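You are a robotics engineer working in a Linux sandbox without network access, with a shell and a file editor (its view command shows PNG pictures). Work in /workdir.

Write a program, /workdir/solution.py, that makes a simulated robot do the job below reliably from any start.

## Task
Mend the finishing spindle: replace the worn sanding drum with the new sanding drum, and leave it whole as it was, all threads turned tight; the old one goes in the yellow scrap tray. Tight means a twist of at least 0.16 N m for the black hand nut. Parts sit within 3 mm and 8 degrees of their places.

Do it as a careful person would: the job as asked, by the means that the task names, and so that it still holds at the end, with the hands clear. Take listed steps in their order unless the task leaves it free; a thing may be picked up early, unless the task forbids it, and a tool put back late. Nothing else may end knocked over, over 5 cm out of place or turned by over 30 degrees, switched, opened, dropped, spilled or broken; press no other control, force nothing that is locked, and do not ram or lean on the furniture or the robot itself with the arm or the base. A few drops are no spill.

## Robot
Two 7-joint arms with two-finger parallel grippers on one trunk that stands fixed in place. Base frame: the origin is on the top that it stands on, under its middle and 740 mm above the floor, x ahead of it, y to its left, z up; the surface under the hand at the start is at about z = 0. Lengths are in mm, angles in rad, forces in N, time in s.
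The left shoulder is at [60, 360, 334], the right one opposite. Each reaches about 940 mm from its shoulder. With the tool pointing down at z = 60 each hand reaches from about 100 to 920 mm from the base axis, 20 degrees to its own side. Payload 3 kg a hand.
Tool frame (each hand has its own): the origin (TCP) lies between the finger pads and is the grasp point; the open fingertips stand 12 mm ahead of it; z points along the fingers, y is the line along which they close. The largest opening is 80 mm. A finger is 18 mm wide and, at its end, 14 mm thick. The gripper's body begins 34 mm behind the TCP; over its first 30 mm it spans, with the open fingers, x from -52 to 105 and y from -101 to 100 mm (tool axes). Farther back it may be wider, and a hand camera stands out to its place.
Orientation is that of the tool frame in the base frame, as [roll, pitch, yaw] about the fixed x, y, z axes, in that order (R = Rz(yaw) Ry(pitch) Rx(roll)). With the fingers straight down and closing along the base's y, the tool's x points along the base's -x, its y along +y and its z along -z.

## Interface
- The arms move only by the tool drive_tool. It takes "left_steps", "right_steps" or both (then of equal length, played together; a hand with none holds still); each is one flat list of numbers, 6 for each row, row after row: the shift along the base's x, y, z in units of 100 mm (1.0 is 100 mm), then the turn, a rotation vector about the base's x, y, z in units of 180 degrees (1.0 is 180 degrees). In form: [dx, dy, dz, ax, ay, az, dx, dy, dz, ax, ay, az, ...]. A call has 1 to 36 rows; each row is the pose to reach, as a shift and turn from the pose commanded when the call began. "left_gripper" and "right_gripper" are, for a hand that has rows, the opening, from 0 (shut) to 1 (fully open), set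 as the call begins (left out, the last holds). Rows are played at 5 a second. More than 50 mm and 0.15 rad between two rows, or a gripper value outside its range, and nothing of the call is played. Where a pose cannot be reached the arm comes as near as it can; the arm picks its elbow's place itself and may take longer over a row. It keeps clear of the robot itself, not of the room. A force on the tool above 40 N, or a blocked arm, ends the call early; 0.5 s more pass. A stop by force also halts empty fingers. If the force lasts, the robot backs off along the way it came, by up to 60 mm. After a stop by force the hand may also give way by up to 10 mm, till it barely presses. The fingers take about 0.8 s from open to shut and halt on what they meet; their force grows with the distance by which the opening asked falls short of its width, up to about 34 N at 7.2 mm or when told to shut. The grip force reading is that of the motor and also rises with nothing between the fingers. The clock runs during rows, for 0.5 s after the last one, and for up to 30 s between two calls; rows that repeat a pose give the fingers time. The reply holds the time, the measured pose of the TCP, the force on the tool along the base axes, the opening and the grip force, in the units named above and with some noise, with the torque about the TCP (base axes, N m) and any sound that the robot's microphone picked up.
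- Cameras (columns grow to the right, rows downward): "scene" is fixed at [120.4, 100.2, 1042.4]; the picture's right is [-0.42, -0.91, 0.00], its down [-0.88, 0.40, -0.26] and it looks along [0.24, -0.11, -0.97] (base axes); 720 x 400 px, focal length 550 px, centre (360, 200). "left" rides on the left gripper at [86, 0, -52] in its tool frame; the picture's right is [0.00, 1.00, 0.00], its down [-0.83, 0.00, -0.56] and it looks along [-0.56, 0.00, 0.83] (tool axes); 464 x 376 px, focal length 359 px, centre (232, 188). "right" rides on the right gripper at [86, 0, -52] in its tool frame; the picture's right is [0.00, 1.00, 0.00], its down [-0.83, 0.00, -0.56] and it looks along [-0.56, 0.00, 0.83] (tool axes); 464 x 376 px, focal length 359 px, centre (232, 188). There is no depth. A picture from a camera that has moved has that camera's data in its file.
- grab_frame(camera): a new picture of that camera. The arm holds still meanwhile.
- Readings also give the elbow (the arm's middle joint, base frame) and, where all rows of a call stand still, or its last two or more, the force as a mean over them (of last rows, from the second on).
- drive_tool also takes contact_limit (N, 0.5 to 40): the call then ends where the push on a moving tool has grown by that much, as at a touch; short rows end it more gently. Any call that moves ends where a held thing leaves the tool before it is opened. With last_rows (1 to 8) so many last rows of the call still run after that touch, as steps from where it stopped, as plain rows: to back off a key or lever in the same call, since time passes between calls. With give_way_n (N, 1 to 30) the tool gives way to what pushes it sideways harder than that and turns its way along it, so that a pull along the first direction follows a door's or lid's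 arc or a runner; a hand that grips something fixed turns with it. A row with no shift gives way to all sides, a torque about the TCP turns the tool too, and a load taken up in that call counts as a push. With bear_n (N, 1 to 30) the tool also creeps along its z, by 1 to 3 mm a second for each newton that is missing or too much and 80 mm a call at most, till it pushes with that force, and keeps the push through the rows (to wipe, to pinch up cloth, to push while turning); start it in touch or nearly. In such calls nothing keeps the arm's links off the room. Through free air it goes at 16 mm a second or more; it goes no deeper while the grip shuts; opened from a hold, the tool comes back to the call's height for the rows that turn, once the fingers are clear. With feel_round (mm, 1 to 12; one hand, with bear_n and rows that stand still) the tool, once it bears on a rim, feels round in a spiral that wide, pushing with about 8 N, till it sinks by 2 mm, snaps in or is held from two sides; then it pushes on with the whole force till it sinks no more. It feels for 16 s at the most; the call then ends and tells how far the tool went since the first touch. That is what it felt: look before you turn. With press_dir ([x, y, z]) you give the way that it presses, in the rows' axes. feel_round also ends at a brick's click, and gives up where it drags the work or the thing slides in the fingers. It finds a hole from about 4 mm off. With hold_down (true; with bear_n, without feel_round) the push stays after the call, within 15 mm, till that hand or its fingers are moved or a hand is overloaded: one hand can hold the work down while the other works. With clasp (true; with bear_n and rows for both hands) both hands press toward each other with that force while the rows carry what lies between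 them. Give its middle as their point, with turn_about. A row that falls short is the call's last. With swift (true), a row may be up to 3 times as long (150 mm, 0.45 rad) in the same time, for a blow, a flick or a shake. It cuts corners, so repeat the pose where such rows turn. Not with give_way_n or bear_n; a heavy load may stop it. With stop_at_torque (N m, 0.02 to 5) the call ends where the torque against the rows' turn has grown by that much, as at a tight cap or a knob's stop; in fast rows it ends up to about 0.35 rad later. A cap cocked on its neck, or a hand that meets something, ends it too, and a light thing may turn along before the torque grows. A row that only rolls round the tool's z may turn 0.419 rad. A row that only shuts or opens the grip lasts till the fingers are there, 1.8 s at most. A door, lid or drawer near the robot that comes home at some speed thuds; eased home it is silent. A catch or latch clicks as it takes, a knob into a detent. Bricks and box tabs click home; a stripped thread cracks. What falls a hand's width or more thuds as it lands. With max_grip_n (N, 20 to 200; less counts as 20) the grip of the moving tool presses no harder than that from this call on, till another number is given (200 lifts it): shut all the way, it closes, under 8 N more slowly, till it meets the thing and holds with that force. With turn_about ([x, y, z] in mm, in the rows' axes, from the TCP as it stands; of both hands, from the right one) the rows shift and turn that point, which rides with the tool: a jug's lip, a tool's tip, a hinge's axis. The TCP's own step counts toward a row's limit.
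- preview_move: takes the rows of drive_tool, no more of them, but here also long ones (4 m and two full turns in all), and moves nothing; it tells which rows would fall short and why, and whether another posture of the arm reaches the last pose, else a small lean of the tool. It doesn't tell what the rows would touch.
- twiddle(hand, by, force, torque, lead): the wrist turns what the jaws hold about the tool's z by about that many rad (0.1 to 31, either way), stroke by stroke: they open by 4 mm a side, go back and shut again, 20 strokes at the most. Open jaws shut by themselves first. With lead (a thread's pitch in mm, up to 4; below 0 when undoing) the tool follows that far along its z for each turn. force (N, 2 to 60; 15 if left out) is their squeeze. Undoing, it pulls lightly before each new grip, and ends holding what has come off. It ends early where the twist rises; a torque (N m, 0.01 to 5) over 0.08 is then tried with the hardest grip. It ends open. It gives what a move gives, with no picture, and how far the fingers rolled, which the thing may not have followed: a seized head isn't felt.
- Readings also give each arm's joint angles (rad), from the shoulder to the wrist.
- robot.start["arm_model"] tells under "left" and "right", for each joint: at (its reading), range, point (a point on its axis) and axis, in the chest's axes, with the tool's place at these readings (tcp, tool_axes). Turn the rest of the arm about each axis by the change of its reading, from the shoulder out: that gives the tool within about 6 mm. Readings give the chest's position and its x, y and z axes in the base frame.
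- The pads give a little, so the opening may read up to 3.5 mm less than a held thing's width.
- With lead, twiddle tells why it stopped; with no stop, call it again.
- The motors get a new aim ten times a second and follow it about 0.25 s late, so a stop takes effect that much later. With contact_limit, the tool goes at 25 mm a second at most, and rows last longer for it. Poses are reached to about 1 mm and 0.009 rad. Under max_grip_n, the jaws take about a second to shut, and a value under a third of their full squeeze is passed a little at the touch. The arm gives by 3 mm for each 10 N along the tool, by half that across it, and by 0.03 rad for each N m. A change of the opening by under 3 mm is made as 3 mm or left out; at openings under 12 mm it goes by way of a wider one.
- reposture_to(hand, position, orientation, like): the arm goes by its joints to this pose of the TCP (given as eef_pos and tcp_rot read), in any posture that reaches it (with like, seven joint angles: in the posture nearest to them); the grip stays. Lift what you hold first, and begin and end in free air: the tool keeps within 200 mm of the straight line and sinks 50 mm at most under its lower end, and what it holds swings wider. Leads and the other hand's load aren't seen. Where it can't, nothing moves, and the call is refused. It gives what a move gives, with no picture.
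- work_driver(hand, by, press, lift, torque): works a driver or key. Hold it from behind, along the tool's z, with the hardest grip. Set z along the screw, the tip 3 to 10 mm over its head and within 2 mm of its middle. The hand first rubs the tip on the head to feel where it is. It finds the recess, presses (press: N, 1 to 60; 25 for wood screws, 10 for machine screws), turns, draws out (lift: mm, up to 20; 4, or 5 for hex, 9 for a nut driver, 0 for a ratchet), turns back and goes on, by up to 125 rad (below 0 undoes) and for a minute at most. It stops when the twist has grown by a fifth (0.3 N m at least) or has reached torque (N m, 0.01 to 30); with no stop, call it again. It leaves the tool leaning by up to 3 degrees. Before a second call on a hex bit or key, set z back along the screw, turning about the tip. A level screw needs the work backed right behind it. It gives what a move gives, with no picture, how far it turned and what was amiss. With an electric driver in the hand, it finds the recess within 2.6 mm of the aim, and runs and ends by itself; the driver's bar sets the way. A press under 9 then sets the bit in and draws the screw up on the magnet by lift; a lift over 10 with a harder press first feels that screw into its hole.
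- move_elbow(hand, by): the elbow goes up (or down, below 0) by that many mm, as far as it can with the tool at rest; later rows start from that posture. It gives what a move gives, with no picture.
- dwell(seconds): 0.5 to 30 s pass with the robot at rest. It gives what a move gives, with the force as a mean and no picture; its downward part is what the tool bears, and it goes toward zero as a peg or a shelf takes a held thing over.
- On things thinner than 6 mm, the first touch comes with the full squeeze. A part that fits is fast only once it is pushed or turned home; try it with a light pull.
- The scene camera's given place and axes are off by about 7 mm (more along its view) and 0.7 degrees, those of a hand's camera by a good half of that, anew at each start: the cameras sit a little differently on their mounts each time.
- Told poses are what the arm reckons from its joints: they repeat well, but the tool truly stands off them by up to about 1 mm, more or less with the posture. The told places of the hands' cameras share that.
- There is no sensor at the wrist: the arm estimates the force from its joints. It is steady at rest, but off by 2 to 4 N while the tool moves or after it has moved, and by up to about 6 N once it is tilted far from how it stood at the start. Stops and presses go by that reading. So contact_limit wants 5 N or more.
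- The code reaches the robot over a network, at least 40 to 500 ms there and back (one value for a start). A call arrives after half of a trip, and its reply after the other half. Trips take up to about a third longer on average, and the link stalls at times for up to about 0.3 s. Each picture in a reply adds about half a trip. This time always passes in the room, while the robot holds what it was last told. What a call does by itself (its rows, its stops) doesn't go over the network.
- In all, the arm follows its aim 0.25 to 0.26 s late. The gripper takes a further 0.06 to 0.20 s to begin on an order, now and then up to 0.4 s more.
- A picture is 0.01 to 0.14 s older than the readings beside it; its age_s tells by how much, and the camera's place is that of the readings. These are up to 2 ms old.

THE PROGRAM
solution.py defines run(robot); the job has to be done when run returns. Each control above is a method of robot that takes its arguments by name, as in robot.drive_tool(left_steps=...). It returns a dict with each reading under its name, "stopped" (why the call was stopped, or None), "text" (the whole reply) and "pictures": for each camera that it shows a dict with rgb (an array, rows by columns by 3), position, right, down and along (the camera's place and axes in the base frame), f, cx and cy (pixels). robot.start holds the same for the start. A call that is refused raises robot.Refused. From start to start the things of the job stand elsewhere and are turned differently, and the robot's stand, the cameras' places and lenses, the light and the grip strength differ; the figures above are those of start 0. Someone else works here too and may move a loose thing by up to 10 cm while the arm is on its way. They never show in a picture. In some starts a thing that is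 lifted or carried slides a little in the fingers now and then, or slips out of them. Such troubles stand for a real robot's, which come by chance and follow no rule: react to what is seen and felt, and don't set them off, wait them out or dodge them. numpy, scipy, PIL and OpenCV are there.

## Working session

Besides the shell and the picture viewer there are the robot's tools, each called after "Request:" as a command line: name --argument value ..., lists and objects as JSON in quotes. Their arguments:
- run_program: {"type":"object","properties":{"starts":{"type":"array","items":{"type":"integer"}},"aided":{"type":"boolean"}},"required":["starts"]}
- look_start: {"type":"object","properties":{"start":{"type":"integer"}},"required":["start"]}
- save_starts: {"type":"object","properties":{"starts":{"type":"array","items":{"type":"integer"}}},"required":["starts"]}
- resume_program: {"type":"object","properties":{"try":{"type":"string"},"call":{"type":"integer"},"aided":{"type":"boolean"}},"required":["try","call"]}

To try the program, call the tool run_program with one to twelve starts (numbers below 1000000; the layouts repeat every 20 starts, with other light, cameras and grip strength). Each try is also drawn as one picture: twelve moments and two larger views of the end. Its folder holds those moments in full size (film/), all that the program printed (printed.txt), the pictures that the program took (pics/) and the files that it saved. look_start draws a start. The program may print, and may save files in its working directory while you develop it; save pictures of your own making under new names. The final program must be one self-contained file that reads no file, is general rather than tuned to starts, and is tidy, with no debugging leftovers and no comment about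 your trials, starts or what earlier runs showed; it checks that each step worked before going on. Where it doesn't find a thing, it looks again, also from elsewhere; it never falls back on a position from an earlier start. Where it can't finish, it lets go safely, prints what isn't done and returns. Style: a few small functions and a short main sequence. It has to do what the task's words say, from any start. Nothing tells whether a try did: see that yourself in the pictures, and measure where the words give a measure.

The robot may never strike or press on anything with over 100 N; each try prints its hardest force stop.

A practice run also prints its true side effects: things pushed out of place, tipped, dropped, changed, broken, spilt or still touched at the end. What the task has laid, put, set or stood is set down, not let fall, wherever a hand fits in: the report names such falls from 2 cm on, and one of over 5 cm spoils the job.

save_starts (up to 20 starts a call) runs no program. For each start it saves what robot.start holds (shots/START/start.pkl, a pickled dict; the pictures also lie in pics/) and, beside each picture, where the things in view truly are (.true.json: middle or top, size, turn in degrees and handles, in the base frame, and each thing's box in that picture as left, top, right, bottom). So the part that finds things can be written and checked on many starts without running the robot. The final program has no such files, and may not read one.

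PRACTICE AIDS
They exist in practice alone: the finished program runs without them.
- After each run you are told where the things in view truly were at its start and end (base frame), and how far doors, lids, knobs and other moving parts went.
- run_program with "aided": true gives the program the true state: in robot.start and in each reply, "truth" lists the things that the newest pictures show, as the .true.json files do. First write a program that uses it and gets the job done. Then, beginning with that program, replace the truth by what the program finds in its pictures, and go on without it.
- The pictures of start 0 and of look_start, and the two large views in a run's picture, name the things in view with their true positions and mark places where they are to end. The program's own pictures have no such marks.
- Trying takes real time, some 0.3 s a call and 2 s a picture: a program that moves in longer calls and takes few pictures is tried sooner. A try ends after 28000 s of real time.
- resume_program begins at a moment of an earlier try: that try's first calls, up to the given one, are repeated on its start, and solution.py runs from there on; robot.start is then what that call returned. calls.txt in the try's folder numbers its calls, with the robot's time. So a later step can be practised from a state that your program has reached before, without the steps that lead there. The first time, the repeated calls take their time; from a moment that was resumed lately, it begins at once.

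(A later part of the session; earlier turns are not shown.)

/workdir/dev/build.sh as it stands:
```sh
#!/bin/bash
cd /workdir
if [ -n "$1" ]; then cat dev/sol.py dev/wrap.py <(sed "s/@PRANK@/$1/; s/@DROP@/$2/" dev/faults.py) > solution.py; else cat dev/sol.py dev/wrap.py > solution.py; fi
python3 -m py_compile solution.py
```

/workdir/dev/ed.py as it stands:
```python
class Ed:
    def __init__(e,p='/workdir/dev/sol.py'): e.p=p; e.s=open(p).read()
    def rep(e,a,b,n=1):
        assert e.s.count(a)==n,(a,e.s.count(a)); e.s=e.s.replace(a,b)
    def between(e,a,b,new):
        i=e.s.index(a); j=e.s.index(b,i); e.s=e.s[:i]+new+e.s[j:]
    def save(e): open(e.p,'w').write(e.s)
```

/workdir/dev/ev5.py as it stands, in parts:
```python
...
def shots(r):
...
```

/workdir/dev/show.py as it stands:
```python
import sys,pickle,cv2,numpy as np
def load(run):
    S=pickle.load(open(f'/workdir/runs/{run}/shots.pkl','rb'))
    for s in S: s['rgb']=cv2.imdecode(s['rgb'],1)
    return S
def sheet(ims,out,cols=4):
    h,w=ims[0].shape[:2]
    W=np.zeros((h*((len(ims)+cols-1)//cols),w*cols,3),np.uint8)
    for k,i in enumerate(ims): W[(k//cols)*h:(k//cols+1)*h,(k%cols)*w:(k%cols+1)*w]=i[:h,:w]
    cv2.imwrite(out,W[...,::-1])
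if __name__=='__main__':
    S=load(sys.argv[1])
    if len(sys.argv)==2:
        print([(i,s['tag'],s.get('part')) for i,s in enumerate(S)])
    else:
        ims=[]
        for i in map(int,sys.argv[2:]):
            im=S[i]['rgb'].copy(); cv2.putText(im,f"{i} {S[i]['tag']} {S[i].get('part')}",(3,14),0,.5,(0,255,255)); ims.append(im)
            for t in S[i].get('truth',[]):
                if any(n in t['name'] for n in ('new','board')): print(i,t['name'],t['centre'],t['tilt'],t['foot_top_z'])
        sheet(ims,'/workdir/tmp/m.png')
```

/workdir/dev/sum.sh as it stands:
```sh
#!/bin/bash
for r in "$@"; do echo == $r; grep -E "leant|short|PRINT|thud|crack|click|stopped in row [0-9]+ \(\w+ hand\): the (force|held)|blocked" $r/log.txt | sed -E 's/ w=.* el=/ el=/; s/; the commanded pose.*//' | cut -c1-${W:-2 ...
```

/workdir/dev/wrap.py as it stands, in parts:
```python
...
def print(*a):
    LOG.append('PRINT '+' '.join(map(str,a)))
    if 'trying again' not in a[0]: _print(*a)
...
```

Request:
run_program --starts '[4]'

```text
start 4: the program ran to its end; ended at 69 s after 302 calls; force stops 0; side effects: none; picture: runs/035_start4/film.png
truly, at the start (base frame, mm): new sanding drum middle [205.0, -120.0, 29.0], turned 142.0 degrees; polishing brush wheel middle [270.0, 10.0, 104.0], turned -90.0 degrees; steel flange middle [270.0, 10.0, 126.0], turned -90.0 degrees; black hand nut middle [270.0, 10.0, 141.0], turned -90.0 degrees; scrap tray top [325.0, -165.0, 16.0], turned -90.0 degrees; spindle leaflet middle [539.0, -6.0, 133.0], turned -90.0 degrees; yellow scrap tray middle [325.0, -165.0, 25.0], turned -90.0 degrees; orange buffing cloth middle [386.0, -419.0, 15.0], its own corners [[335.0, -399.0, 1.0], [272.0, -452.0, 12.0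], [486.0, -387.0, 1.0], [444.0, -318.0, 1.0]], 30% lying open; spindle stand middle [270.0, 10.0, 77.0], turned -90.0 degrees; spindle board middle [270.0, 10.0, 6.0], turned -90.0 degrees
truly, at the end (base frame, mm): new sanding drum middle [205.0, -120.0, 29.0], turned 142.0 degrees; polishing brush wheel middle [270.0, 10.0, 104.0], turned -90.0 degrees; worn sanding drum middle [270.0, 10.0, 55.0], turned -90.0 degrees; spindle stand middle [270.0, 10.0, 77.0], turned -90.0 degrees; spindle board middle [270.0, 10.0, 6.0], turned -90.0 degrees; spindle leaflet middle [539.0, -6.0, 133.0], turned -90.0 degrees; yellow scrap tray middle [325.0, -165.0, 25.0], turned -90.0 degrees; blue work t-shirt middle [382.0, 493.0, 44.0], its own corners (two of the hem, then the upper outer ends) [[288.0, 485.0, 4.0], [392.0, 512.0, 2.0], [301.0, 364.0, 12.0], [313.0, 552.0, 1.0]], the middle of its top edge [492.0, 461.0, 4.0], 12% lying open
```

```bash
cd /workdir; cat runs/035_start4/map.txt; dev/build.sh
```

```text
left [-0.215, -0.342, -0.475, 2.271, -0.173, 1.18, -0.253] [15.8, 389.1, 656.1]
x=110 0:MMM.MM 60:..M... 120:...... 170:OOOOO. 215:OOOOOO 260:OOOOOO
x=150 0:...... 60:...... 120:...... 170:..OO.. 215:OOOOOO 260:OOOOOO
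x=190 0:...... 60:...... 120:...... 170:...... 215:M.MOO. 260:OMMOOO
x=230 0:...... 60:...... 120:...... 170:...... 215:...... 260:M..MM.
left [0.459, -0.637, -1.004, 2.241, -0.552, 1.319, 0.059] [-45.9, 490.0, 613.9]
x=110 0:MMM.MM 60:..M... 120:...... 170:.MMO.. 215:MOOOOM 260:OOOOOO
x=150 0:...... 60:...... 120:...... 170:...... 215:MMMOO. 260:OMOOOO
x=190 0:...... 60:...... 120:...... 170:...... 215:M.MM.. 260:OMMOO.
x=230 0:...... 60:...... 120:...... 170:...... 215:...... 260:M..MM.
right hand would fall short: row 1, 2 (row 1: the arm would meet the other arm; short by 8.0 mm and 0.0 rad; no clear posture reaches the last pose from here)
every row is in reach
```

```bash
cd /workdir; python3 - <<'E'
import sys; sys.path.insert(0,'dev')
from ed import Ed
e=Ed()
e.rep('GAP_Y = 170                               # midway between the mast and the left arm\'s base','GAP_Y = 140                               # here the right hand fits between the mast and the left arm')
e.save()
E
python3 dev/plan.py | cut -c1-120; dev/build.sh
```

```text
(370, 60) han 0/9>0/10 | fla 0/2>0/10 | bru 0/10>0/10[-118.   80.] | spa s>s | wor s>s | wor 0/10>0/10 | new 0/10>0/10 |
(370, 160) han 0/9>0/10 | fla 0/2>0/10 | bru 0/10>0/10[-118.    0.] | spa s>s | wor s>s | wor 0/10>0/10 | new 0/10>0/10 
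(270, 10) han 0/9>0/10 | fla 0/2>0/10 | bru 0/10>0/10[-118.  130.] | spa s>s | wor s>s | wor 0/6>0/10 | new -70/10>0/6 |
(320, 160) han 0/9>0/10 | fla 0/2>0/10 | bru 0/10>0/10[-118.    0.] | spa s>s | wor s>s | wor 0/6>0/10 | new 20/10>0/6 |
(320, -40) han 0/9>0/10 | fla 0/2>0/10 | bru 0/10>0/10[-118.  180.] | spa s>s | wor s>s | wor 0/10>0/10 | new 10/10>0/10
(370, -40) han 0/9>0/10 | fla 0/2>0/10 | bru 0/10>0/10[-118.  180.] | spa s>s | wor s>s | wor 0/10>0/10 | new 0/10>0/10 
(270, 160) han 0/-10>0/10 | fla 0/-10>0/10 | bru 0/10>0/10[-118.    0.] | spa s>s | wor s>s | worL 0/10>0/10 | newL 0/10
(270, 110) han 0/9>0/10 | fla 0/2>0/10 | bru 0/10>0/10[-118.   30.] | spa s>s | wor s>s | worL 0/10>0/10 | newL 0/10>0/1
(270, 60) han 0/9>0/10 | fla 0/2>0/10 | bru 0/10>0/10[-118.   80.] | spa s>s | wor s>s | worL 0/10>0/10 | newL 0/10>0/10
(320, 110) han 0/9>0/10 | fla 0/2>0/10 | bru 0/10>0/10[-118.   30.] | spa s>s | wor s>s | wor 0/10>0/10 | new 0/10>0/10 
```

Request:
run_program --starts '[14,15,4,6]' --aided true

```text
start 14: the program ran to its end; ended at 1029 s after 382 calls; force stops 0; side effects: none; picture: runs/036_start14/film.png
truly, at the start (base frame, mm): new sanding drum middle [147.0, -179.0, 29.0], turned -101.0 degrees; polishing brush wheel middle [270.0, 10.0, 104.0], turned -90.0 degrees; steel flange middle [270.0, 10.0, 126.0], turned -90.0 degrees; black hand nut middle [270.0, 10.0, 141.0], turned -90.0 degrees; scrap tray top [273.0, -165.0, 16.0], turned 75.0 degrees; spindle leaflet middle [532.0, -6.0, 133.0], turned -92.0 degrees; yellow scrap tray middle [273.0, -165.0, 25.0], turned 75.0 degrees; orange buffing cloth middle [386.0, -419.0, 15.0], its own corners [[335.0, -399.0, 1.0], [272.0, -452.0, 12.0], [486.0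, -387.0, 1.0], [444.0, -318.0, 1.0]], 30% lying open; spindle stand middle [270.0, 10.0, 77.0], turned -90.0 degrees
truly, at the end (base frame, mm): polishing brush wheel middle [270.0, 10.0, 104.0], turned -91.0 degrees; steel flange middle [270.0, 10.0, 126.0], turned -90.0 degrees; black hand nut middle [270.0, 10.0, 141.0], turned -93.0 degrees; worn sanding drum middle [275.0, -165.0, 33.0], turned -89.0 degrees; scrap tray top [273.0, -165.0, 16.0], turned 75.0 degrees; orange buffing cloth middle [386.0, -419.0, 15.0], its own corners [[335.0, -399.0, 1.0], [272.0, -452.0, 12.0], [486.0, -387.0, 1.0], [444.0, -318.0, 1.0]], 30% lying open
The new drum is fitted, the nut is tight and the worn drum is in the scrap tray.

start 15: the program ran to its end; ended at 1078 s after 389 calls; force stops 0; side effects: none; picture: runs/036_start15/film.png
truly, at the start (base frame, mm): new sanding drum middle [183.0, -25.0, 29.0], turned 53.0 degrees; polishing brush wheel middle [320.0, 160.0, 104.0], turned -90.0 degrees; steel flange middle [320.0, 160.0, 126.0], turned -90.0 degrees; black hand nut middle [320.0, 160.0, 141.0], turned -90.0 degrees; worn sanding drum middle [320.0, 160.0, 55.0], turned -90.0 degrees; scrap tray top [375.0, -15.0, 16.0], turned -90.0 degrees; spindle leaflet middle [584.0, 169.0, 133.0], turned -92.0 degrees; yellow scrap tray middle [375.0, -15.0, 25.0], turned -90.0 degrees; blue work t-shirt middle [432.0, 643.0, 44.0], its own corners (two of the hem, then the upper outer ends) [[338.0, 635.0, 4.0], [443.0, 661.0, 2.0], [351.0, 514.0, 12.0], [363.0, 702.0, 1.0]], the middle of its top edge [542.0, 611.0, 4.0], 12% lying open; orange buffing cloth middle [436.0, -269.0, 15.0], its own corners [[385.0, -249.0, 1.0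], [322.0, -302.0, 12.0], [536.0, -237.0, 1.0], [494.0, -168.0, 1.0]], 30% lying open; spindle stand middle [320.0, 160.0, 77.0], turned -90.0 degrees
truly, at the end (base frame, mm): worn sanding drum middle [379.0, -16.0, 33.0], turned -87.0 degrees; scrap tray top [375.0, -15.0, 16.0], turned -90.0 degrees; blue work t-shirt middle [432.0, 643.0, 44.0], its own corners (two of the hem, then the upper outer ends) [[338.0, 635.0, 4.0], [443.0, 661.0, 2.0], [351.0, 514.0, 12.0], [363.0, 702.0, 1.0]], the middle of its top edge [542.0, 611.0, 4.0], 12% lying open; orange buffing cloth middle [436.0, -269.0, 15.0], its own corners [[385.0, -249.0, 1.0], [322.0, -302.0, 12.0], [536.0, -237.0, 1.0], [494.0, -168.0, 1.0]], 30% lying open
The new drum is fitted, the nut is tight and the worn drum is in the scrap tray.

start 4: the program ran to its end; ended at 967 s after 394 calls; force stops 0; side effects: none; picture: runs/036_start4/film.png
truly, at the start (base frame, mm): new sanding drum middle [205.0, -120.0, 29.0], turned 142.0 degrees; polishing brush wheel middle [270.0, 10.0, 104.0], turned -90.0 degrees; steel flange middle [270.0, 10.0, 126.0], turned -90.0 degrees; black hand nut middle [270.0, 10.0, 141.0], turned -90.0 degrees; scrap tray top [325.0, -165.0, 16.0], turned -90.0 degrees; spindle leaflet middle [539.0, -6.0, 133.0], turned -90.0 degrees; yellow scrap tray middle [325.0, -165.0, 25.0], turned -90.0 degrees; orange buffing cloth middle [386.0, -419.0, 15.0], its own corners [[335.0, -399.0, 1.0], [272.0, -452.0, 12.0], [486.0, -387.0, 1.0], [444.0, -318.0, 1.0]], 30% lying open; spindle stand middle [270.0, 10.0, 77.0], turned -90.0 degrees; spindle board middle [270.0, 10.0, 6.0], turned -90.0 degrees
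truly, at the end (base frame, mm): polishing brush wheel middle [270.0, 10.0, 104.0], turned -90.0 degrees; steel flange middle [270.0, 10.0, 126.0], turned -91.0 degrees; black hand nut middle [270.0, 10.0, 141.0], turned -89.0 degrees; worn sanding drum middle [327.0, -169.0, 33.0], turned -78.0 degrees; scrap tray top [325.0, -158.0, 16.0], turned -90.0 degrees; blue work t-shirt middle [382.0, 493.0, 44.0], its own corners (two of the hem, then the upper outer ends) [[288.0, 485.0, 4.0], [392.0, 512.0, 2.0], [301.0, 364.0, 12.0], [313.0, 552.0, 1.0]], the middle of its top edge [492.0, 461.0, 4.0], 12% lying open; orange buffing cloth middle [386.0, -419.0, 15.0], its own corners [[335.0, -399.0, 1.0], [272.0, -452.0, 12.0], [486.0, -387.0, 1.0], [444.0, -318.0, 1.0]], 30% lying open
The new drum is fitted, the nut is tight and the worn drum is in the scrap tray.

start 6: the program ran to its end; ended at 990 s after 423 calls; force stops 0; side effects: none; picture: runs/036_start6/film.png
truly, at the start (base frame, mm): new sanding drum middle [248.0, -217.0, 29.0], turned -123.0 degrees; polishing brush wheel middle [370.0, -40.0, 104.0], turned -90.0 degrees; steel flange middle [370.0, -40.0, 126.0], turned -90.0 degrees; black hand nut middle [370.0, -40.0, 141.0], turned -90.0 degrees; worn sanding drum middle [370.0, -40.0, 55.0], turned -90.0 degrees; scrap tray top [425.0, -215.0, 16.0], turned -90.0 degrees; orange buffing cloth middle [486.0, -469.0, 15.0], its own corners [[435.0, -449.0, 1.0], [372.0, -502.0, 12.0], [586.0, -437.0, 1.0], [544.0, -368.0, 1.0]], 30% lying open; spindle leaflet middle [628.0, -48.0, 133.0], turned -89.0 degrees; spindle stand middle [370.0, -40.0, 77.0], turned -90.0 degrees; yellow scrap tray middle [425.0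, -215.0, 25.0], turned -90.0 degrees; spindle board middle [370.0, -40.0, 6.0], turned -90.0 degrees
truly, at the end (base frame, mm): new sanding drum middle [370.0, -40.0, 55.0], turned -121.0 degrees; polishing brush wheel middle [370.0, -40.0, 104.0], turned -90.0 degrees; steel flange middle [370.0, -40.0, 126.0], turned -96.0 degrees; black hand nut middle [370.0, -40.0, 141.0], turned -114.0 degrees; worn sanding drum middle [427.0, -217.0, 33.0], turned -89.0 degrees; scrap tray top [425.0, -215.0, 16.0], turned -90.0 degrees; orange buffing cloth middle [486.0, -469.0, 15.0], its own corners [[435.0, -449.0, 1.0], [372.0, -502.0, 12.0], [586.0, -437.0, 1.0], [544.0, -368.0, 1.0]], 30% lying open
The new drum is fitted, the nut is tight and the worn drum is in the scrap tray.
```

```bash
cd /workdir; dev/sum.sh runs/036_*; grep -n "scrap tray" runs/036_start4/log.txt | cut -c1-200; grep -h twidd runs/036_*/log.txt | sed -E 's/ q=.* el=/ el=/' | cut -c1-420
```

```text
== runs/036_start14
PRINT The new drum is fitted, the nut is tight and the worn drum is in the scrap tray.
== runs/036_start15
PRINT The new drum is fitted, the nut is tight and the worn drum is in the scrap tray.
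== runs/036_start4
PRINT The new drum is fitted, the nut is tight and the worn drum is in the scrap tray.
== runs/036_start6
63 t=269.1 left drive p=[369.2, -40.5, 183.2] el=[132 272 640]  ['stopped in row 5 (left hand): the held thing left the tool
PRINT flange: it slipped out of the fingers; trying again
376 t=766.1 left drive p=[481.1, 175.0, 201.0] el=[121 337 654]  ['heard: thud', 'stopped in row 16 (left hand): the held thing left the tool
PRINT hand nut: it slipped out of the fingers; trying again
PRINT The new drum is fitted, the nut is tight and the worn drum is in the scrap tray.
18:  SEE #4 search scrap tray like 1.00 at [ 327.3 -165.1   12. ] err [ 2.3 -0.1] true ([325.0, -165.0, 25.0], 0)
188:  SEE #27 near scrap tray like 1.00 at [ 327.5 -166.1   12. ] err [ 2.5 -1.1] true ([325.0, -165.0, 25.0], 0)
203:  SEE #29 near scrap tray like 1.00 at [ 327.1 -159.1   12. ] err [ 2.1 -1.1] true ([325.0, -158.0, 25.0], 0)
396:  SEE #53 near scrap tray like 1.00 at [ 327.9 -159.3   12. ] err [ 2.9 -1.3] true ([325.0, -158.0, 25.0], 0)
402:PRINT The new drum is fitted, the nut is tight and the worn drum is in the scrap tray.
39 t=119.4 left twidd p=[269.3, 10.2, 152.8] w=57.3 gf=0.0 F=[-0.4, 1.4, 0.5] el=[ 79 301 655]  ['fingers rolled: -13.265', 'strokes: 5']
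40 t=196.8 left twidd p=[269.4, 10.0, 156.7] w=57.3 gf=0.1 F=[-0.5, -0.1, -0.8] el=[ 73 301 655]  ['fingers rolled: -15.708', 'strokes: 6']
41 t=244.5 left twidd p=[269.5, 9.7, 164.0] w=37.5 gf=18.7 F=[-0.8, 0.4, -0.7] el=[ 67 304 656]  ['fingers rolled: -9.425', 'strokes: 4', 'stopped: it has come off its thread and is still held']
361 t=903.7 left twidd p=[269.4, 10.1, 152.5] w=57.6 gf=0.0 F=[-0.3, 0.1, 0.0] el=[ 87 305 655]  ['fingers rolled: 20.001', 'strokes: 7']
362 t=967.7 left twidd p=[269.5, 9.7, 148.6] w=57.6 gf=0.2 F=[-1.0, 1.4, 1.6] el=[ 88 301 654]  ['fingers rolled: 15.708', 'strokes: 6']
363 t=994.2 left twidd p=[269.7, 10.1, 147.5] w=57.0 gf=0.0 F=[-2.0, 1.7, 0.2] el=[ 88 300 654]  ['fingers rolled: 2.164', 'strokes: 3', 'stopped: the twist at the wrist rose to the torque asked for']
41 t=129.2 left twidd p=[320.2, 159.7, 154.0] w=57.4 gf=0.0 F=[-1.7, 0.1, 0.0] el=[ -7 302 648]  ['fingers rolled: -14.312', 'strokes: 6']
42 t=192.0 left twidd p=[320.0, 159.9, 156.5] w=57.0 gf=0.1 F=[-1.6, 0.3, -0.5] el=[ -6 305 649]  ['fingers rolled: -12.566', 'strokes: 5']
43 t=253.7 left twidd p=[319.9, 160.1, 164.4] w=36.8 gf=19.6 F=[-1.4, -1.2, -0.7] el=[-34 288 639]  ['fingers rolled: -12.566', 'strokes: 5', 'stopped: it has come off its thread and is still held']
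368 t=950.7 left twidd p=[320.3, 159.6, 152.7] w=56.7 gf=0.0 F=[-2.2, 0.3, -0.7] el=[ 94 425 652]  ['fingers rolled: 20.001', 'strokes: 7']
369 t=1016.4 left twidd p=[319.9, 159.9, 148.7] w=56.0 gf=0.1 F=[-0.8, -0.6, -1.3] el=[104 430 650]  ['fingers rolled: 16.057', 'strokes: 6']
370 t=1041.4 left twidd p=[320.0, 160.0, 148.2] w=53.5 gf=0.0 F=[-1.4, -1.0, 0.0] el=[ 79 395 658]  ['fingers rolled: 1.117', 'strokes: 3', 'stopped: the twist at the wrist rose to the torque asked for']
38 t=112.0 left twidd p=[270.2, 10.2, 152.8] w=57.4 gf=0.0 F=[0.7, -1.5, -0.2] el=[ 80 301 655]  ['fingers rolled: -13.265', 'strokes: 5']
39 t=176.1 left twidd p=[270.0, 10.0, 155.5] w=57.4 gf=0.1 F=[0.9, 0.0, 0.3] el=[ 77 301 655]  ['fingers rolled: -12.566', 'strokes: 5']
40 t=238.7 left twidd p=[270.3, 9.7, 163.0] w=37.4 gf=17.9 F=[-0.7, 0.4, 0.1] el=[ 69 303 656]  ['fingers rolled: -12.566', 'strokes: 5', 'stopped: it has come off its thread and is still held']
372 t=843.9 left twidd p=[269.6, 10.0, 153.7] w=57.7 gf=0.0 F=[0.5, 0.3, 0.9] el=[ 85 306 655]  ['fingers rolled: 20.001', 'strokes: 7']
373 t=909.8 left twidd p=[270.2, 10.5, 149.5] w=57.4 gf=0.0 F=[-0.8, -0.8, 0.7] el=[ 87 302 654]  ['fingers rolled: 15.708', 'strokes: 6']
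374 t=936.9 left twidd p=[270.3, 10.1, 148.7] w=57.7 gf=0.1 F=[-0.4, -0.5, 1.6] el=[ 86 300 654]  ['fingers rolled: 2.129', 'strokes: 3', 'stopped: the twist at the wrist rose to the torque asked for']
38 t=111.2 left twidd p=[369.7, -39.9, 153.3] w=57.5 gf=0.1 F=[0.6, 0.3, -0.1] el=[148 260 632]  ['fingers rolled: -13.439', 'strokes: 5']
39 t=174.1 left twidd p=[369.8, -39.8, 156.1] w=57.5 gf=0.1 F=[0.8, -0.3, -0.8] el=[151 263 632]  ['fingers rolled: -12.392', 'strokes: 5']
40 t=234.9 left twidd p=[370.3, -39.7, 164.1] w=37.4 gf=17.5 F=[0.3, 0.0, -1.2] el=[147 267 635]  ['fingers rolled: -12.566', 'strokes: 5', 'stopped: it has come off its thread and is still held']
402 t=871.0 left twidd p=[369.9, -40.1, 154.2] w=52.7 gf=0.0 F=[2.0, 0.1, -0.2] el=[188 290 626]  ['fingers rolled: 20.001', 'strokes: 7']
403 t=935.3 left twidd p=[369.8, -39.6, 149.9] w=54.1 gf=0.0 F=[1.8, 0.1, 1.9] el=[216 311 617]  ['fingers rolled: 16.232', 'strokes: 6']
404 t=961.7 left twidd p=[369.5, -40.0, 149.9] w=53.7 gf=0.0 F=[1.6, -0.6, -0.2] el=[176 278 628]  ['fingers rolled: 1.71', 'strokes: 3', 'stopped: the twist at the wrist rose to the torque asked for']
```

```bash
cd /workdir; sed -n 176,206p runs/036_start4/log.txt | sed -E 's/ q=.* el=/ el=/' | cut -c1-260; echo; grep -n -B8 -A14 "376 t=" runs/036_start6/log.txt | sed -E 's/ q=.* el=/ el=/' | cut -c1-260
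```

```text
  REV #25 spacer 1.00
  REV #25 worn drum 1.00
175 t=451.1 left drive p=[262.9, 220.2, 200.2] w=74.7 gf=0.1 F=[-0.9, -0.3, 2.6] el=[ 48 420 655]  
176 t=453.0 left drive p=[262.5, 219.5, 94.2] w=74.7 gf=0.1 F=[-0.1, -1.3, 1.5] el=[125 328 652]  
  SEE #26 near worn drum like 1.00 at [229.9 224.   12. ] err [0.9 0. ] true ([229.0, 224.0, 29.0], 0)
178 t=454.3 left drive p=[260.5, 219.0, 94.3] w=74.7 gf=0.1 F=[0.3, -0.6, 2.3] el=[124 329 653]  
179 t=457.5 left drive p=[229.5, 223.7, 45.4] w=74.7 gf=0.0 F=[-0.1, -1.3, 1.0] el=[150 282 638] lim 
180 t=458.6 left drive p=[229.6, 223.8, 45.4] w=74.7 gf=0.2 F=[-1.1, -0.9, 1.3] el=[150 283 638] lim 
181 t=460.2 left drive p=[229.6, 223.8, 45.4] w=51.8 gf=26.1 F=[-1.2, -0.9, 1.5] el=[150 283 638]  
182 t=463.8 left drive p=[230.0, 224.2, 199.9] w=51.4 gf=25.7 F=[-1.3, -0.4, -1.6] el=[ 23 446 647]  
183 t=467.0 left drive p=[304.9, -165.7, 199.7] w=51.4 gf=25.6 F=[-1.5, 1.0, 1.0] el=[122 213 619]  
184 t=468.1 left drive p=[305.6, -164.9, 191.9] w=51.4 gf=25.8 F=[-0.2, -0.5, 1.1] el=[124 208 616]  
  SEE #27 near scrap tray like 1.00 at [ 327.5 -166.1   12. ] err [ 2.5 -1.1] true ([325.0, -165.0, 25.0], 0)
186 t=469.7 left drive p=[305.3, -164.8, 200.4] w=51.4 gf=25.4 F=[-0.3, 0.5, -1.2] el=[122 212 619]  
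187 t=471.6 left drive p=[327.8, -166.1, 200.6] w=51.4 gf=25.7 F=[-0.4, 0.9, 0.4] el=[182 185 581]  
188 t=473.6 left drive p=[327.9, -165.8, 88.6] w=51.4 gf=25.7 F=[-0.9, -1.3, 0.3] el=[203 148 537]  
189 t=474.7 left drive p=[326.8, -166.8, 89.4] w=51.4 gf=25.7 F=[-0.5, 0.6, -0.3] el=[202 147 537]  
190 t=477.4 left drive p=[327.2, -166.0, 56.6] w=51.4 gf=25.8 F=[-0.4, -0.1, 1.3] el=[210 137 520] lim 
191 t=479.5 left drive p=[327.5, -166.1, 50.2] w=51.4 gf=25.6 F=[-1.1, 0.0, 2.4] el=[212 135 516] lim 
192 t=480.6 left drive p=[327.5, -166.2, 50.2] w=66.6 gf=0.0 F=[-1.1, -0.6, 1.9] el=[212 135 516]  
193 t=482.4 left drive p=[327.2, -166.0, 200.4] w=66.6 gf=0.0 F=[-0.6, -0.3, -0.6] el=[182 185 581]  
194 t=483.5 left drive p=[358.1, -166.2, 199.7] w=66.6 gf=0.0 F=[-1.3, 0.5, 0.3] el=[196 179 570]  
195 t=485.4 left drive p=[357.9, -166.4, 98.4] w=66.6 gf=0.1 F=[-0.2, -0.7, 0.0] el=[214 149 530]  
  SEE #28 near worn drum like 1.00 at [ 327.2 -168.9   16. ] err [0.2 0.1] true ([327.0, -169.0, 33.0], 0)
197 t=487.1 left drive p=[358.5, -166.6, 200.2] w=66.6 gf=0.1 F=[0.2, -0.9, 1.9] el=[195 179 570]  
198 t=488.8 left drive p=[305.5, -166.1, 199.9] w=66.6 gf=0.1 F=[0.5, 0.2, 0.7] el=[123 211 618]  
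199 t=489.9 left drive p=[305.2, -165.8, 192.1] w=66.6 gf=0.0 F=[-0.1, 0.2, 2.9] el=[125 208 616]  
  SEE #29 near scrap tray like 1.00 at [ 327.1 -159.1   12. ] err [ 2.1 -1.1] true ([325.0, -158.0, 25.0], 0)
201 t=491.4 left drive p=[305.3, -165.9, 192.2] w=74.7 gf=0.2 F=[-0.1, 0.1, 2.9] el=[125 208 616]  
202 t=492.5 left drive p=[305.4, -166.2, 199.2] w=74.7 gf=0.0 F=[-0.4, 0.0, -0.4] el=[123 211 618]  
203 t=495.8 left drive p=[313.9, 191.3, 380.2] w=74.7 gf=0.1 F=[-0.1, -1.8, 1.3] el=[ 25 461 643]  

383-368 t=753.2 left drive p=[481.7, 173.7, 89.9] w=56.1 gf=0.1 F=[1.8, -0.1, 1.1] el=[194 284 622]  
384-369 t=754.3 left drive p=[481.4, 173.8, 88.5] w=56.1 gf=0.1 F=[1.8, -0.2, 1.5] el=[195 284 622]  
385-  SEE #53 near hand nut like 1.00 at [481. 174.  12.] err [ 0. -1.] true ([481.0, 175.0, 22.0], 0)
386-371 t=755.6 left drive p=[481.0, 174.6, 88.7] w=56.1 gf=0.0 F=[1.8, 0.0, 1.6] el=[194 284 622]  
387-372 t=756.7 left drive p=[481.3, 173.7, 89.2] w=56.1 gf=0.1 F=[1.3, 0.1, 1.5] el=[194 283 622]  
388-373 t=759.8 left drive p=[480.8, 173.4, 30.8] w=56.1 gf=0.1 F=[2.0, -0.3, 2.0] el=[236 261 591] lim 
389-374 t=760.9 left drive p=[481.5, 174.4, 30.6] w=56.1 gf=0.1 F=[2.1, -0.4, 1.1] el=[236 262 591] lim 
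390-375 t=762.3 left drive p=[481.6, 174.3, 30.6] w=37.4 gf=27.9 F=[2.1, -0.4, 1.3] el=[236 262 591]  
391:376 t=766.1 left drive p=[481.1, 175.0, 201.0] w=22.8 gf=0.1 F=[2.1, -0.8, -0.7] el=[121 337 654]  ['heard: thud', 'stopped in row 16 (left hand): the held thing left the tool; the commanded pose is now the measured one']
392-PRINT hand nut: it slipped out of the fingers; trying again
393-377 t=767.3 left drive p=[481.1, 175.0, 200.8] w=56.1 gf=0.0 F=[2.1, -0.8, -0.7] el=[121 337 654]  
394-378 t=769.4 left drive p=[399.4, 175.0, 380.5] w=56.1 gf=0.1 F=[1.5, -1.2, -0.5] el=[ 71 371 660]  
395-379 t=770.4 left drive p=[400.4, 174.3, 379.3] w=56.1 gf=0.1 F=[0.6, -1.0, -0.1] el=[ 73 369 660]  
396-380 t=771.3 left repos p=[400.4, 174.4, 379.3] w=56.1 gf=0.0 F=[0.9, -1.1, -0.2] el=[ 75 373 660]  
397-  SEE #54 search hand nut like 0.99 at [480.8 172.9  12. ] err [-0.2 -2.1] true ([481.0, 175.0, 22.0], 0)
398-382 t=773.5 left drive p=[400.4, 174.4, 379.3] w=56.1 gf=0.1 F=[0.9, -1.1, -0.2] el=[ 75 373 660]  
399-383 t=774.5 left drive p=[399.9, 174.8, 379.8] w=56.1 gf=0.0 F=[0.9, -1.1, -0.3] el=[ 74 373 660]  
400-384 t=775.4 left repos p=[399.9, 174.7, 379.7] w=56.1 gf=0.0 F=[0.9, -1.0, -0.2] el=[ 75 373 660]  
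401-  REV #55 hand nut 1.00
402-386 t=778.4 left drive p=[370.4, -40.0, 200.1] w=56.1 gf=0.0 F=[0.8, 0.5, 0.6] el=[126 278 643]  
403-387 t=779.4 left drive p=[370.4, -40.2, 193.8] w=56.1 gf=0.0 F=[1.2, 0.3, -0.3] el=[128 276 642]  
404-  SEE #56 near flange like 1.00 at [370.4 -40.1 122. ] err [-0.6 -0.1] true ([371.0, -40.0, 126.0], 0)
405-389 t=780.7 left drive p=[370.4, -39.6, 199.7] w=56.1 gf=0.0 F=[1.5, 0.6, -0.6] el=[126 278 643]  
```

```bash
cd /workdir; python3 - <<'E'
import pickle
S=pickle.load(open('runs/036_start4/shots.pkl','rb'))
for i,s in enumerate(S):
    t={x['name']:x for x in s['truth'] or []}
    print(i,s['call'],s['tag'],s['part'],{k:(t[k]['centre']) for k in t if k in('yellow scrap tray','worn sanding drum','new sanding drum')})
    if i>34: break
E
cat dev/show2.py; python3 dev/show2.py runs/036_start4 27 28 29
```

```text
0 7 cal None {'new sanding drum': [205.0, -120.0, 29.0]}
1 9 cal None {'new sanding drum': [205.0, -120.0, 29.0], 'yellow scrap tray': [325.0, -165.0, 25.0]}
2 12 cal None {'new sanding drum': [205.0, -120.0, 29.0], 'yellow scrap tray': [325.0, -165.0, 25.0]}
3 16 search spindle stand {'new sanding drum': [205.0, -120.0, 29.0], 'yellow scrap tray': [325.0, -165.0, 25.0]}
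4 20 search scrap tray {'new sanding drum': [205.0, -120.0, 29.0], 'yellow scrap tray': [325.0, -165.0, 25.0]}
5 24 search new drum {'new sanding drum': [205.0, -120.0, 29.0], 'yellow scrap tray': [325.0, -165.0, 25.0]}
6 31 cal None {'new sanding drum': [205.0, -120.0, 29.0], 'worn sanding drum': [270.0, 10.0, 55.0]}
7 33 near hand nut {'new sanding drum': [205.0, -120.0, 29.0], 'yellow scrap tray': [325.0, -165.0, 25.0]}
8 50 near hand nut {'new sanding drum': [205.0, -120.0, 29.0], 'yellow scrap tray': [325.0, -165.0, 25.0]}
9 56 cal None {'new sanding drum': [205.0, -120.0, 29.0]}
10 60 near flange {'new sanding drum': [205.0, -120.0, 29.0], 'yellow scrap tray': [325.0, -165.0, 25.0]}
11 73 near flange {'new sanding drum': [205.0, -120.0, 29.0], 'yellow scrap tray': [325.0, -165.0, 25.0]}
12 81 cal None {'new sanding drum': [205.0, -120.0, 29.0]}
13 84 cal None {'new sanding drum': [205.0, -120.0, 29.0], 'yellow scrap tray': [325.0, -165.0, 25.0]}
14 86 cal None {'new sanding drum': [205.0, -120.0, 29.0], 'yellow scrap tray': [325.0, -165.0, 25.0]}
15 91 cal None {'new sanding drum': [205.0, -120.0, 29.0]}
16 95 near brush wheel {'new sanding drum': [205.0, -120.0, 29.0], 'yellow scrap tray': [325.0, -165.0, 25.0]}
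17 109 near brush wheel {'new sanding drum': [205.0, -120.0, 29.0], 'worn sanding drum': [270.0, 10.0, 55.0], 'yellow scrap tray': [325.0, -165.0, 25.0]}
18 118 cal None {'new sanding drum': [205.0, -120.0, 29.0], 'worn sanding drum': [270.0, 10.0, 55.0]}
19 122 near spacer {'new sanding drum': [205.0, -120.0, 29.0], 'worn sanding drum': [270.0, 10.0, 55.0], 'yellow scrap tray': [325.0, -165.0, 25.0]}
20 138 near spacer {'new sanding drum': [205.0, -120.0, 29.0], 'worn sanding drum': [270.0, 10.0, 55.0], 'yellow scrap tray': [325.0, -165.0, 25.0]}
21 144 cal None {'new sanding drum': [205.0, -120.0, 29.0], 'worn sanding drum': [270.0, 10.0, 55.0]}
22 148 near worn drum {'new sanding drum': [205.0, -120.0, 29.0], 'worn sanding drum': [270.0, 10.0, 55.0], 'yellow scrap tray': [325.0, -165.0, 25.0]}
23 164 near worn drum {'new sanding drum': [205.0, -120.0, 29.0], 'worn sanding drum': [229.0, 224.0, 29.0], 'yellow scrap tray': [325.0, -165.0, 25.0]}
24 169 search worn drum {'new sanding drum': [205.0, -120.0, 29.0], 'worn sanding drum': [229.0, 224.0, 29.0]}
25 174 cal None {'new sanding drum': [205.0, -120.0, 29.0], 'worn sanding drum': [229.0, 224.0, 29.0]}
26 177 near worn drum {'new sanding drum': [205.0, -120.0, 29.0], 'worn sanding drum': [229.0, 224.0, 29.0], 'yellow scrap tray': [325.0, -165.0, 25.0]}
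27 185 near scrap tray {'new sanding drum': [205.0, -120.0, 29.0], 'worn sanding drum': [314.0, -165.0, 177.0], 'yellow scrap tray': [325.0, -165.0, 25.0]}
28 196 near worn drum {'new sanding drum': [205.0, -120.0, 29.0], 'worn sanding drum': [327.0, -169.0, 33.0], 'yellow scrap tray': [325.0, -158.0, 25.0]}
29 200 near scrap tray {'new sanding drum': [205.0, -120.0, 29.0], 'worn sanding drum': [327.0, -169.0, 33.0], 'yellow scrap tray': [325.0, -158.0, 25.0]}
30 206 cal None {'new sanding drum': [205.0, -120.0, 29.0], 'worn sanding drum': [327.0, -169.0, 33.0]}
31 210 near new drum {'new sanding drum': [205.0, -120.0, 29.0], 'worn sanding drum': [327.0, -169.0, 33.0], 'yellow scrap tray': [325.0, -158.0, 25.0]}
32 225 near new drum {'new sanding drum': [313.0, 191.0, 29.0], 'worn sanding drum': [327.0, -169.0, 33.0], 'yellow scrap tray': [325.0, -158.0, 25.0]}
33 231 cal None {'new sanding drum': [313.0, 191.0, 29.0], 'worn sanding drum': [327.0, -169.0, 33.0]}
34 235 near shaft's tip {'new sanding drum': [313.0, 191.0, 29.0], 'worn sanding drum': [327.0, -169.0, 33.0], 'yellow scrap tray': [325.0, -158.0, 25.0]}
35 240 near new drum {'new sanding drum': [313.0, 191.0, 29.0], 'worn sanding drum': [327.0, -169.0, 33.0], 'yellow scrap tray': [325.0, -158.0, 25.0]}
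import sys; sys.path.insert(0,'/workdir/dev')
from show import *
import sol
from sol import *
TH={t.name:t for t in vars(sol).values() if isinstance(t,Thing)}
def draw(s):
    im=s['rgb'].copy()
    if s.get('found') is not None:
        v=View(None,s['f'],np.array([s['cx'],s['cy']])-.5,s['vplace'],s['vaxes']); t=TH[s['part']]
        for u in v.pixels(s['found']+spokes(24)*t.radius*(np.cos(np.pi/t.corners) if t.corners else 1)+t.wall[1]*UP): cv2.circle(im,tuple(np.round(u).astype(int).tolist()),1,(0,255,0),-1)
    cv2.putText(im,f"{s['tag']} {s.get('part')} {s.get('score',0):.2f}",(3,14),0,.5,(0,255,255)); return im
if __name__=='__main__':
    ims=[]
    for a in sys.argv[1:]:
        if '_' in a: S=load(a)
        else: ims.append(draw(S[int(a)]))
    sheet(ims,'/workdir/tmp/m.png',min(4,len(ims)))Traceback (most recent call last):
  File "/workdir/dev/show2.py", line 15, in <module>
    if '_' in a: S=load(a)
                   ~~~~^^^
  File "/workdir/dev/show.py", line 3, in load
    S=pickle.load(open(f'/workdir/runs/{run}/shots.pkl','rb'))
                  ~~~~^^^^^^^^^^^^^^^^^^^^^^^^^^^^^^^^^^^^^^^
FileNotFoundError: [Errno 2] No such file or directory: '/workdir/runs/runs/036_start4/shots.pkl'
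```

View /workdir/tmp/m.png

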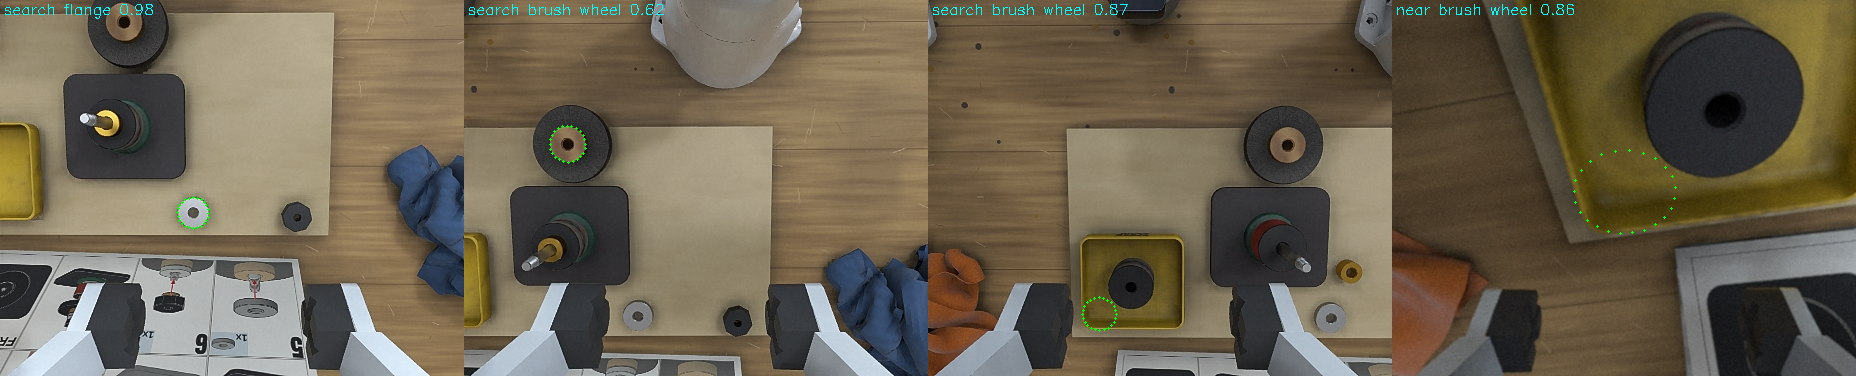

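```bash
cd /workdir; python3 dev/show2.py 036_start4 26 27 28 29
```

```text
(no output)
```

View /workdir/tmp/m.png

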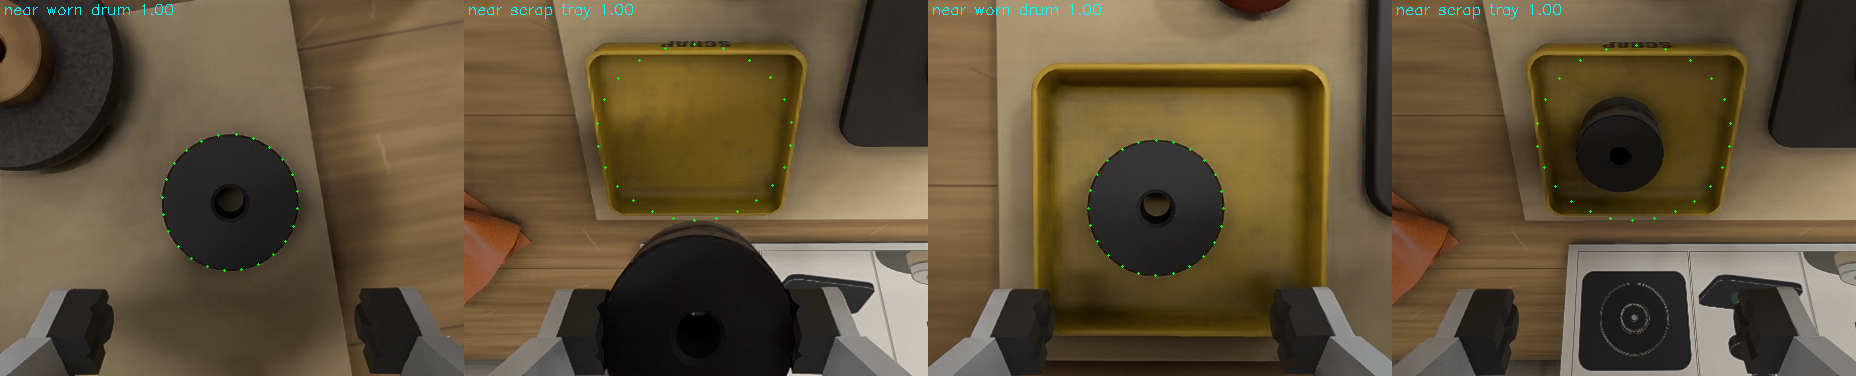

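```bash
cd /workdir; dev/build.sh 0 0.1
```

```text
(no output)
```

Request:
run_program --starts '[0,8,17,12]' --aided true

```text
start 0: the program ran to its end; ended at 1206 s after 589 calls; force stops 0; side effects: none; picture: runs/037_start0/film.png
truly, at the start (base frame, mm): new sanding drum middle [296.0, -122.0, 29.0], turned -14.0 degrees; polishing brush wheel middle [370.0, 60.0, 104.0], turned -90.0 degrees; steel flange middle [370.0, 60.0, 126.0], turned -90.0 degrees; black hand nut middle [370.0, 60.0, 141.0], turned -90.0 degrees; scrap tray top [425.0, -115.0, 16.0], turned -90.0 degrees; spindle leaflet middle [630.0, 60.0, 133.0], turned -90.0 degrees; orange buffing cloth middle [486.0, -369.0, 15.0], its own corners [[435.0, -349.0, 1.0], [372.0, -402.0, 12.0], [586.0, -337.0, 1.0], [544.0, -268.0, 1.0]], 30% lying open; yellow scrap tray middle [425.0, -115.0, 25.0], turned -90.0 degrees; blue work t-shirt middle [482.0, 543.0, 44.0], its own corners (two of the hem, then the upper outer ends) [[388.0, 535.0, 4.0], [492.0, 562.0, 2.0], [401.0, 414.0, 12.0], [413.0, 602.0, 1.0]], the middle of its top edge [592.0, 511.0, 4.0], 12% lying open
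truly, at the end (base frame, mm): polishing brush wheel middle [370.0, 61.0, 104.0], turned -94.0 degrees; steel flange middle [370.0, 60.0, 126.0], turned -90.0 degrees; black hand nut middle [370.0, 60.0, 141.0], turned 14.0 degrees; worn sanding drum middle [426.0, -114.0, 33.0], turned -87.0 degrees; scrap tray top [425.0, -115.0, 16.0], turned -90.0 degrees; blue work t-shirt middle [482.0, 543.0, 44.0], its own corners (two of the hem, then the upper outer ends) [[388.0, 535.0, 4.0], [492.0, 562.0, 2.0], [401.0, 414.0, 12.0], [413.0, 602.0, 1.0]], the middle of its top edge [592.0, 511.0, 4.0], 12% lying open; orange buffing cloth middle [486.0, -369.0, 15.0], its own corners [[435.0, -349.0, 1.0], [372.0, -402.0, 12.0], [586.0, -337.0, 1.0], [544.0, -268.0, 1.0]], 30% lying open
[drop hand nut at [483. 276. 164.]]
[drop hand nut at [484. 278.  64.]]
[drop flange at [482. 196.  59.]]
[drop brush wheel at [370.  60. 188.]]
[drop brush wheel at [295. 111. 200.]]
The new drum is fitted, the nut is tight and the worn drum is in the scrap tray.

start 8: the program ran to its end; ended at 1353 s after 834 calls; force stops 0; side effects: spindle drum was dropped, not set down; spindle spacer was dropped, not set down; spindle worn was dropped, not set down; picture: runs/037_start8/film.png
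truly, at the start (base frame, mm): new sanding drum middle [301.0, 10.0, 29.0], turned 50.0 degrees; polishing brush wheel middle [370.0, 160.0, 104.0], turned -90.0 degrees; steel flange middle [370.0, 160.0, 126.0], turned -90.0 degrees; black hand nut middle [370.0, 160.0, 141.0], turned -90.0 degrees; worn sanding drum middle [370.0, 160.0, 55.0], turned -90.0 degrees; scrap tray top [425.0, -15.0, 16.0], turned -90.0 degrees; blue work t-shirt middle [482.0, 643.0, 44.0], its own corners (two of the hem, then the upper outer ends) [[388.0, 635.0, 4.0], [492.0, 662.0, 2.0], [401.0, 514.0, 12.0], [413.0, 702.0, 1.0]], the middle of its top edge [592.0, 611.0, 4.0], 12% lying open; spindle leaflet middle [628.0, 220.0, 133.0], turned -91.0 degrees; yellow scrap tray middle [425.0, -15.0, 25.0], turned -90.0 degrees; orange buffing cloth middle [486.0, -269.0, 15.0], its own corners [[435.0, -249.0, 1.0], [372.0, -302.0, 12.0], [586.0, -237.0, 1.0], [544.0, -168.0, 1.0]], 30% lying open; spindle stand middle [370.0, 160.0, 77.0], turned -90.0 degrees; spindle board middle [370.0, 160.0, 6.0], turned -90.0 degrees
truly, at the end (base frame, mm): new sanding drum middle [370.0, 160.0, 55.0], turned -118.0 degrees; brass spacer middle [415.0, 264.0, 25.0], turned 8.0 degrees; polishing brush wheel middle [252.0, 161.0, 30.0], turned -89.0 degrees; steel flange middle [482.0, 295.0, 16.0], turned -90.0 degrees; black hand nut middle [513.0, 432.0, 12.0], turned 3.0 degrees; worn sanding drum middle [418.0, -17.0, 33.0], turned -12.0 degrees; scrap tray top [425.0, -15.0, 16.0], turned -90.0 degrees; blue work t-shirt middle [482.0, 643.0, 44.0], its own corners (two of the hem, then the upper outer ends) [[388.0, 635.0, 4.0], [492.0, 662.0, 2.0], [401.0, 514.0, 12.0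], [413.0, 702.0, 1.0]], the middle of its top edge [592.0, 611.0, 4.0], 12% lying open; orange buffing cloth middle [486.0, -269.0, 15.0], its own corners [[435.0, -249.0, 1.0], [372.0, -302.0, 12.0], [586.0, -237.0, 1.0], [544.0, -168.0, 1.0]], 30% lying open
[drop brush wheel at [252. 161.  74.]]
[drop worn drum at [406. 118. 200.]]
[drop new drum at [373. 172. 200.]]
[drop new drum at [380. 222.  83.]]
[drop spacer at [372. 167. 201.]]
Stopped: the spacer did not get to the spindle. Not done: spacer to the spindle, brush wheel to the spindle, flange to the spindle, hand nut to the spindle

start 17: the program ran to its end; ended at 1212 s after 573 calls; force stops 0; side effects: none; picture: runs/037_start17/film.png
truly, at the start (base frame, mm): new sanding drum middle [184.0, -216.0, 29.0], turned -35.0 degrees; polishing brush wheel middle [320.0, -40.0, 104.0], turned -90.0 degrees; steel flange middle [320.0, -40.0, 126.0], turned -90.0 degrees; black hand nut middle [320.0, -40.0, 141.0], turned -90.0 degrees; worn sanding drum middle [320.0, -40.0, 55.0], turned -90.0 degrees; scrap tray top [375.0, -215.0, 16.0], turned -90.0 degrees; spindle leaflet middle [578.0, -45.0, 133.0], turned -89.0 degrees; spindle stand middle [320.0, -40.0, 77.0], turned -90.0 degrees; spindle board middle [320.0, -40.0, 6.0], turned -90.0 degrees; orange buffing cloth middle [436.0, -469.0, 15.0], its own corners [[385.0, -449.0, 1.0], [322.0, -502.0, 12.0], [536.0, -437.0, 1.0], [494.0, -368.0, 1.0]], 30% lying open; yellow scrap tray middle [375.0, -215.0, 25.0], turned -90.0 degrees
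truly, at the end (base frame, mm): new sanding drum middle [319.0, -40.0, 55.0], turned -45.0 degrees; worn sanding drum middle [376.0, -216.0, 33.0], turned -86.0 degrees; scrap tray top [375.0, -215.0, 16.0], turned -90.0 degrees; orange buffing cloth middle [436.0, -469.0, 15.0], its own corners [[385.0, -449.0, 1.0], [322.0, -502.0, 12.0], [536.0, -437.0, 1.0], [494.0, -368.0, 1.0]], 30% lying open
[drop flange at [431.  96.  26.]]
[drop spacer at [365.  68.  63.]]
[drop worn drum at [320. -35. 107.]]
[drop worn drum at [362. 140.  88.]]
[drop spacer at [320. -35. 200.]]
The new drum is fitted, the nut is tight and the worn drum is in the scrap tray.

start 12: the program ran to its end; ended at 308 s after 103 calls; force stops 0; side effects: none; picture: runs/037_start12/film.png
truly, at the start (base frame, mm): new sanding drum middle [155.0, -170.0, 29.0], turned 162.0 degrees; polishing brush wheel middle [270.0, 10.0, 104.0], turned -90.0 degrees; steel flange middle [270.0, 10.0, 126.0], turned -90.0 degrees; black hand nut middle [270.0, 10.0, 141.0], turned -90.0 degrees; scrap tray top [325.0, -165.0, 16.0], turned -90.0 degrees; spindle leaflet middle [532.0, 66.0, 133.0], turned -88.0 degrees; yellow scrap tray middle [325.0, -165.0, 25.0], turned -90.0 degrees; spindle stand middle [270.0, 10.0, 77.0], turned -90.0 degrees; orange buffing cloth middle [386.0, -419.0, 15.0], its own corners [[335.0, -399.0, 1.0], [272.0, -452.0, 12.0], [486.0, -387.0, 1.0], [444.0, -318.0, 1.0]], 30% lying open; spindle board middle [270.0, 10.0, 6.0], turned -90.0 degrees
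truly, at the end (base frame, mm): new sanding drum middle [155.0, -170.0, 29.0], turned 162.0 degrees; polishing brush wheel middle [270.0, 10.0, 104.0], turned -90.0 degrees; steel flange middle [270.0, 10.0, 126.0], turned -90.0 degrees; black hand nut middle [303.0, 73.0, 34.0], turned -51.0 degrees; worn sanding drum middle [270.0, 10.0, 55.0], turned -90.0 degrees; scrap tray top [325.0, -165.0, 16.0], turned -90.0 degrees; blue work t-shirt middle [382.0, 493.0, 44.0], its own corners (two of the hem, then the upper outer ends) [[288.0, 485.0, 4.0], [392.0, 512.0, 2.0], [301.0, 364.0, 12.0], [313.0, 552.0, 1.0]], the middle of its top edge [492.0, 461.0, 4.0], 12% lying open; orange buffing cloth middle [386.0, -419.0, 15.0], its own corners [[335.0, -399.0, 1.0], [272.0, -452.0, 12.0], [486.0, -387.0, 1.0], [444.0, -318.0, 1.0]], 30% lying open
[drop hand nut at [303.  73. 200.]]
Stopped: there is no room for the hand at the hand nut. Not done: hand nut to the rest, flange to the rest, brush wheel to the rest, spacer to the rest, worn drum to the tray, new drum to the spindle, spacer to the spindle, brush wheel to the spindle, flange to the spindle, hand nut to the spindle
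```

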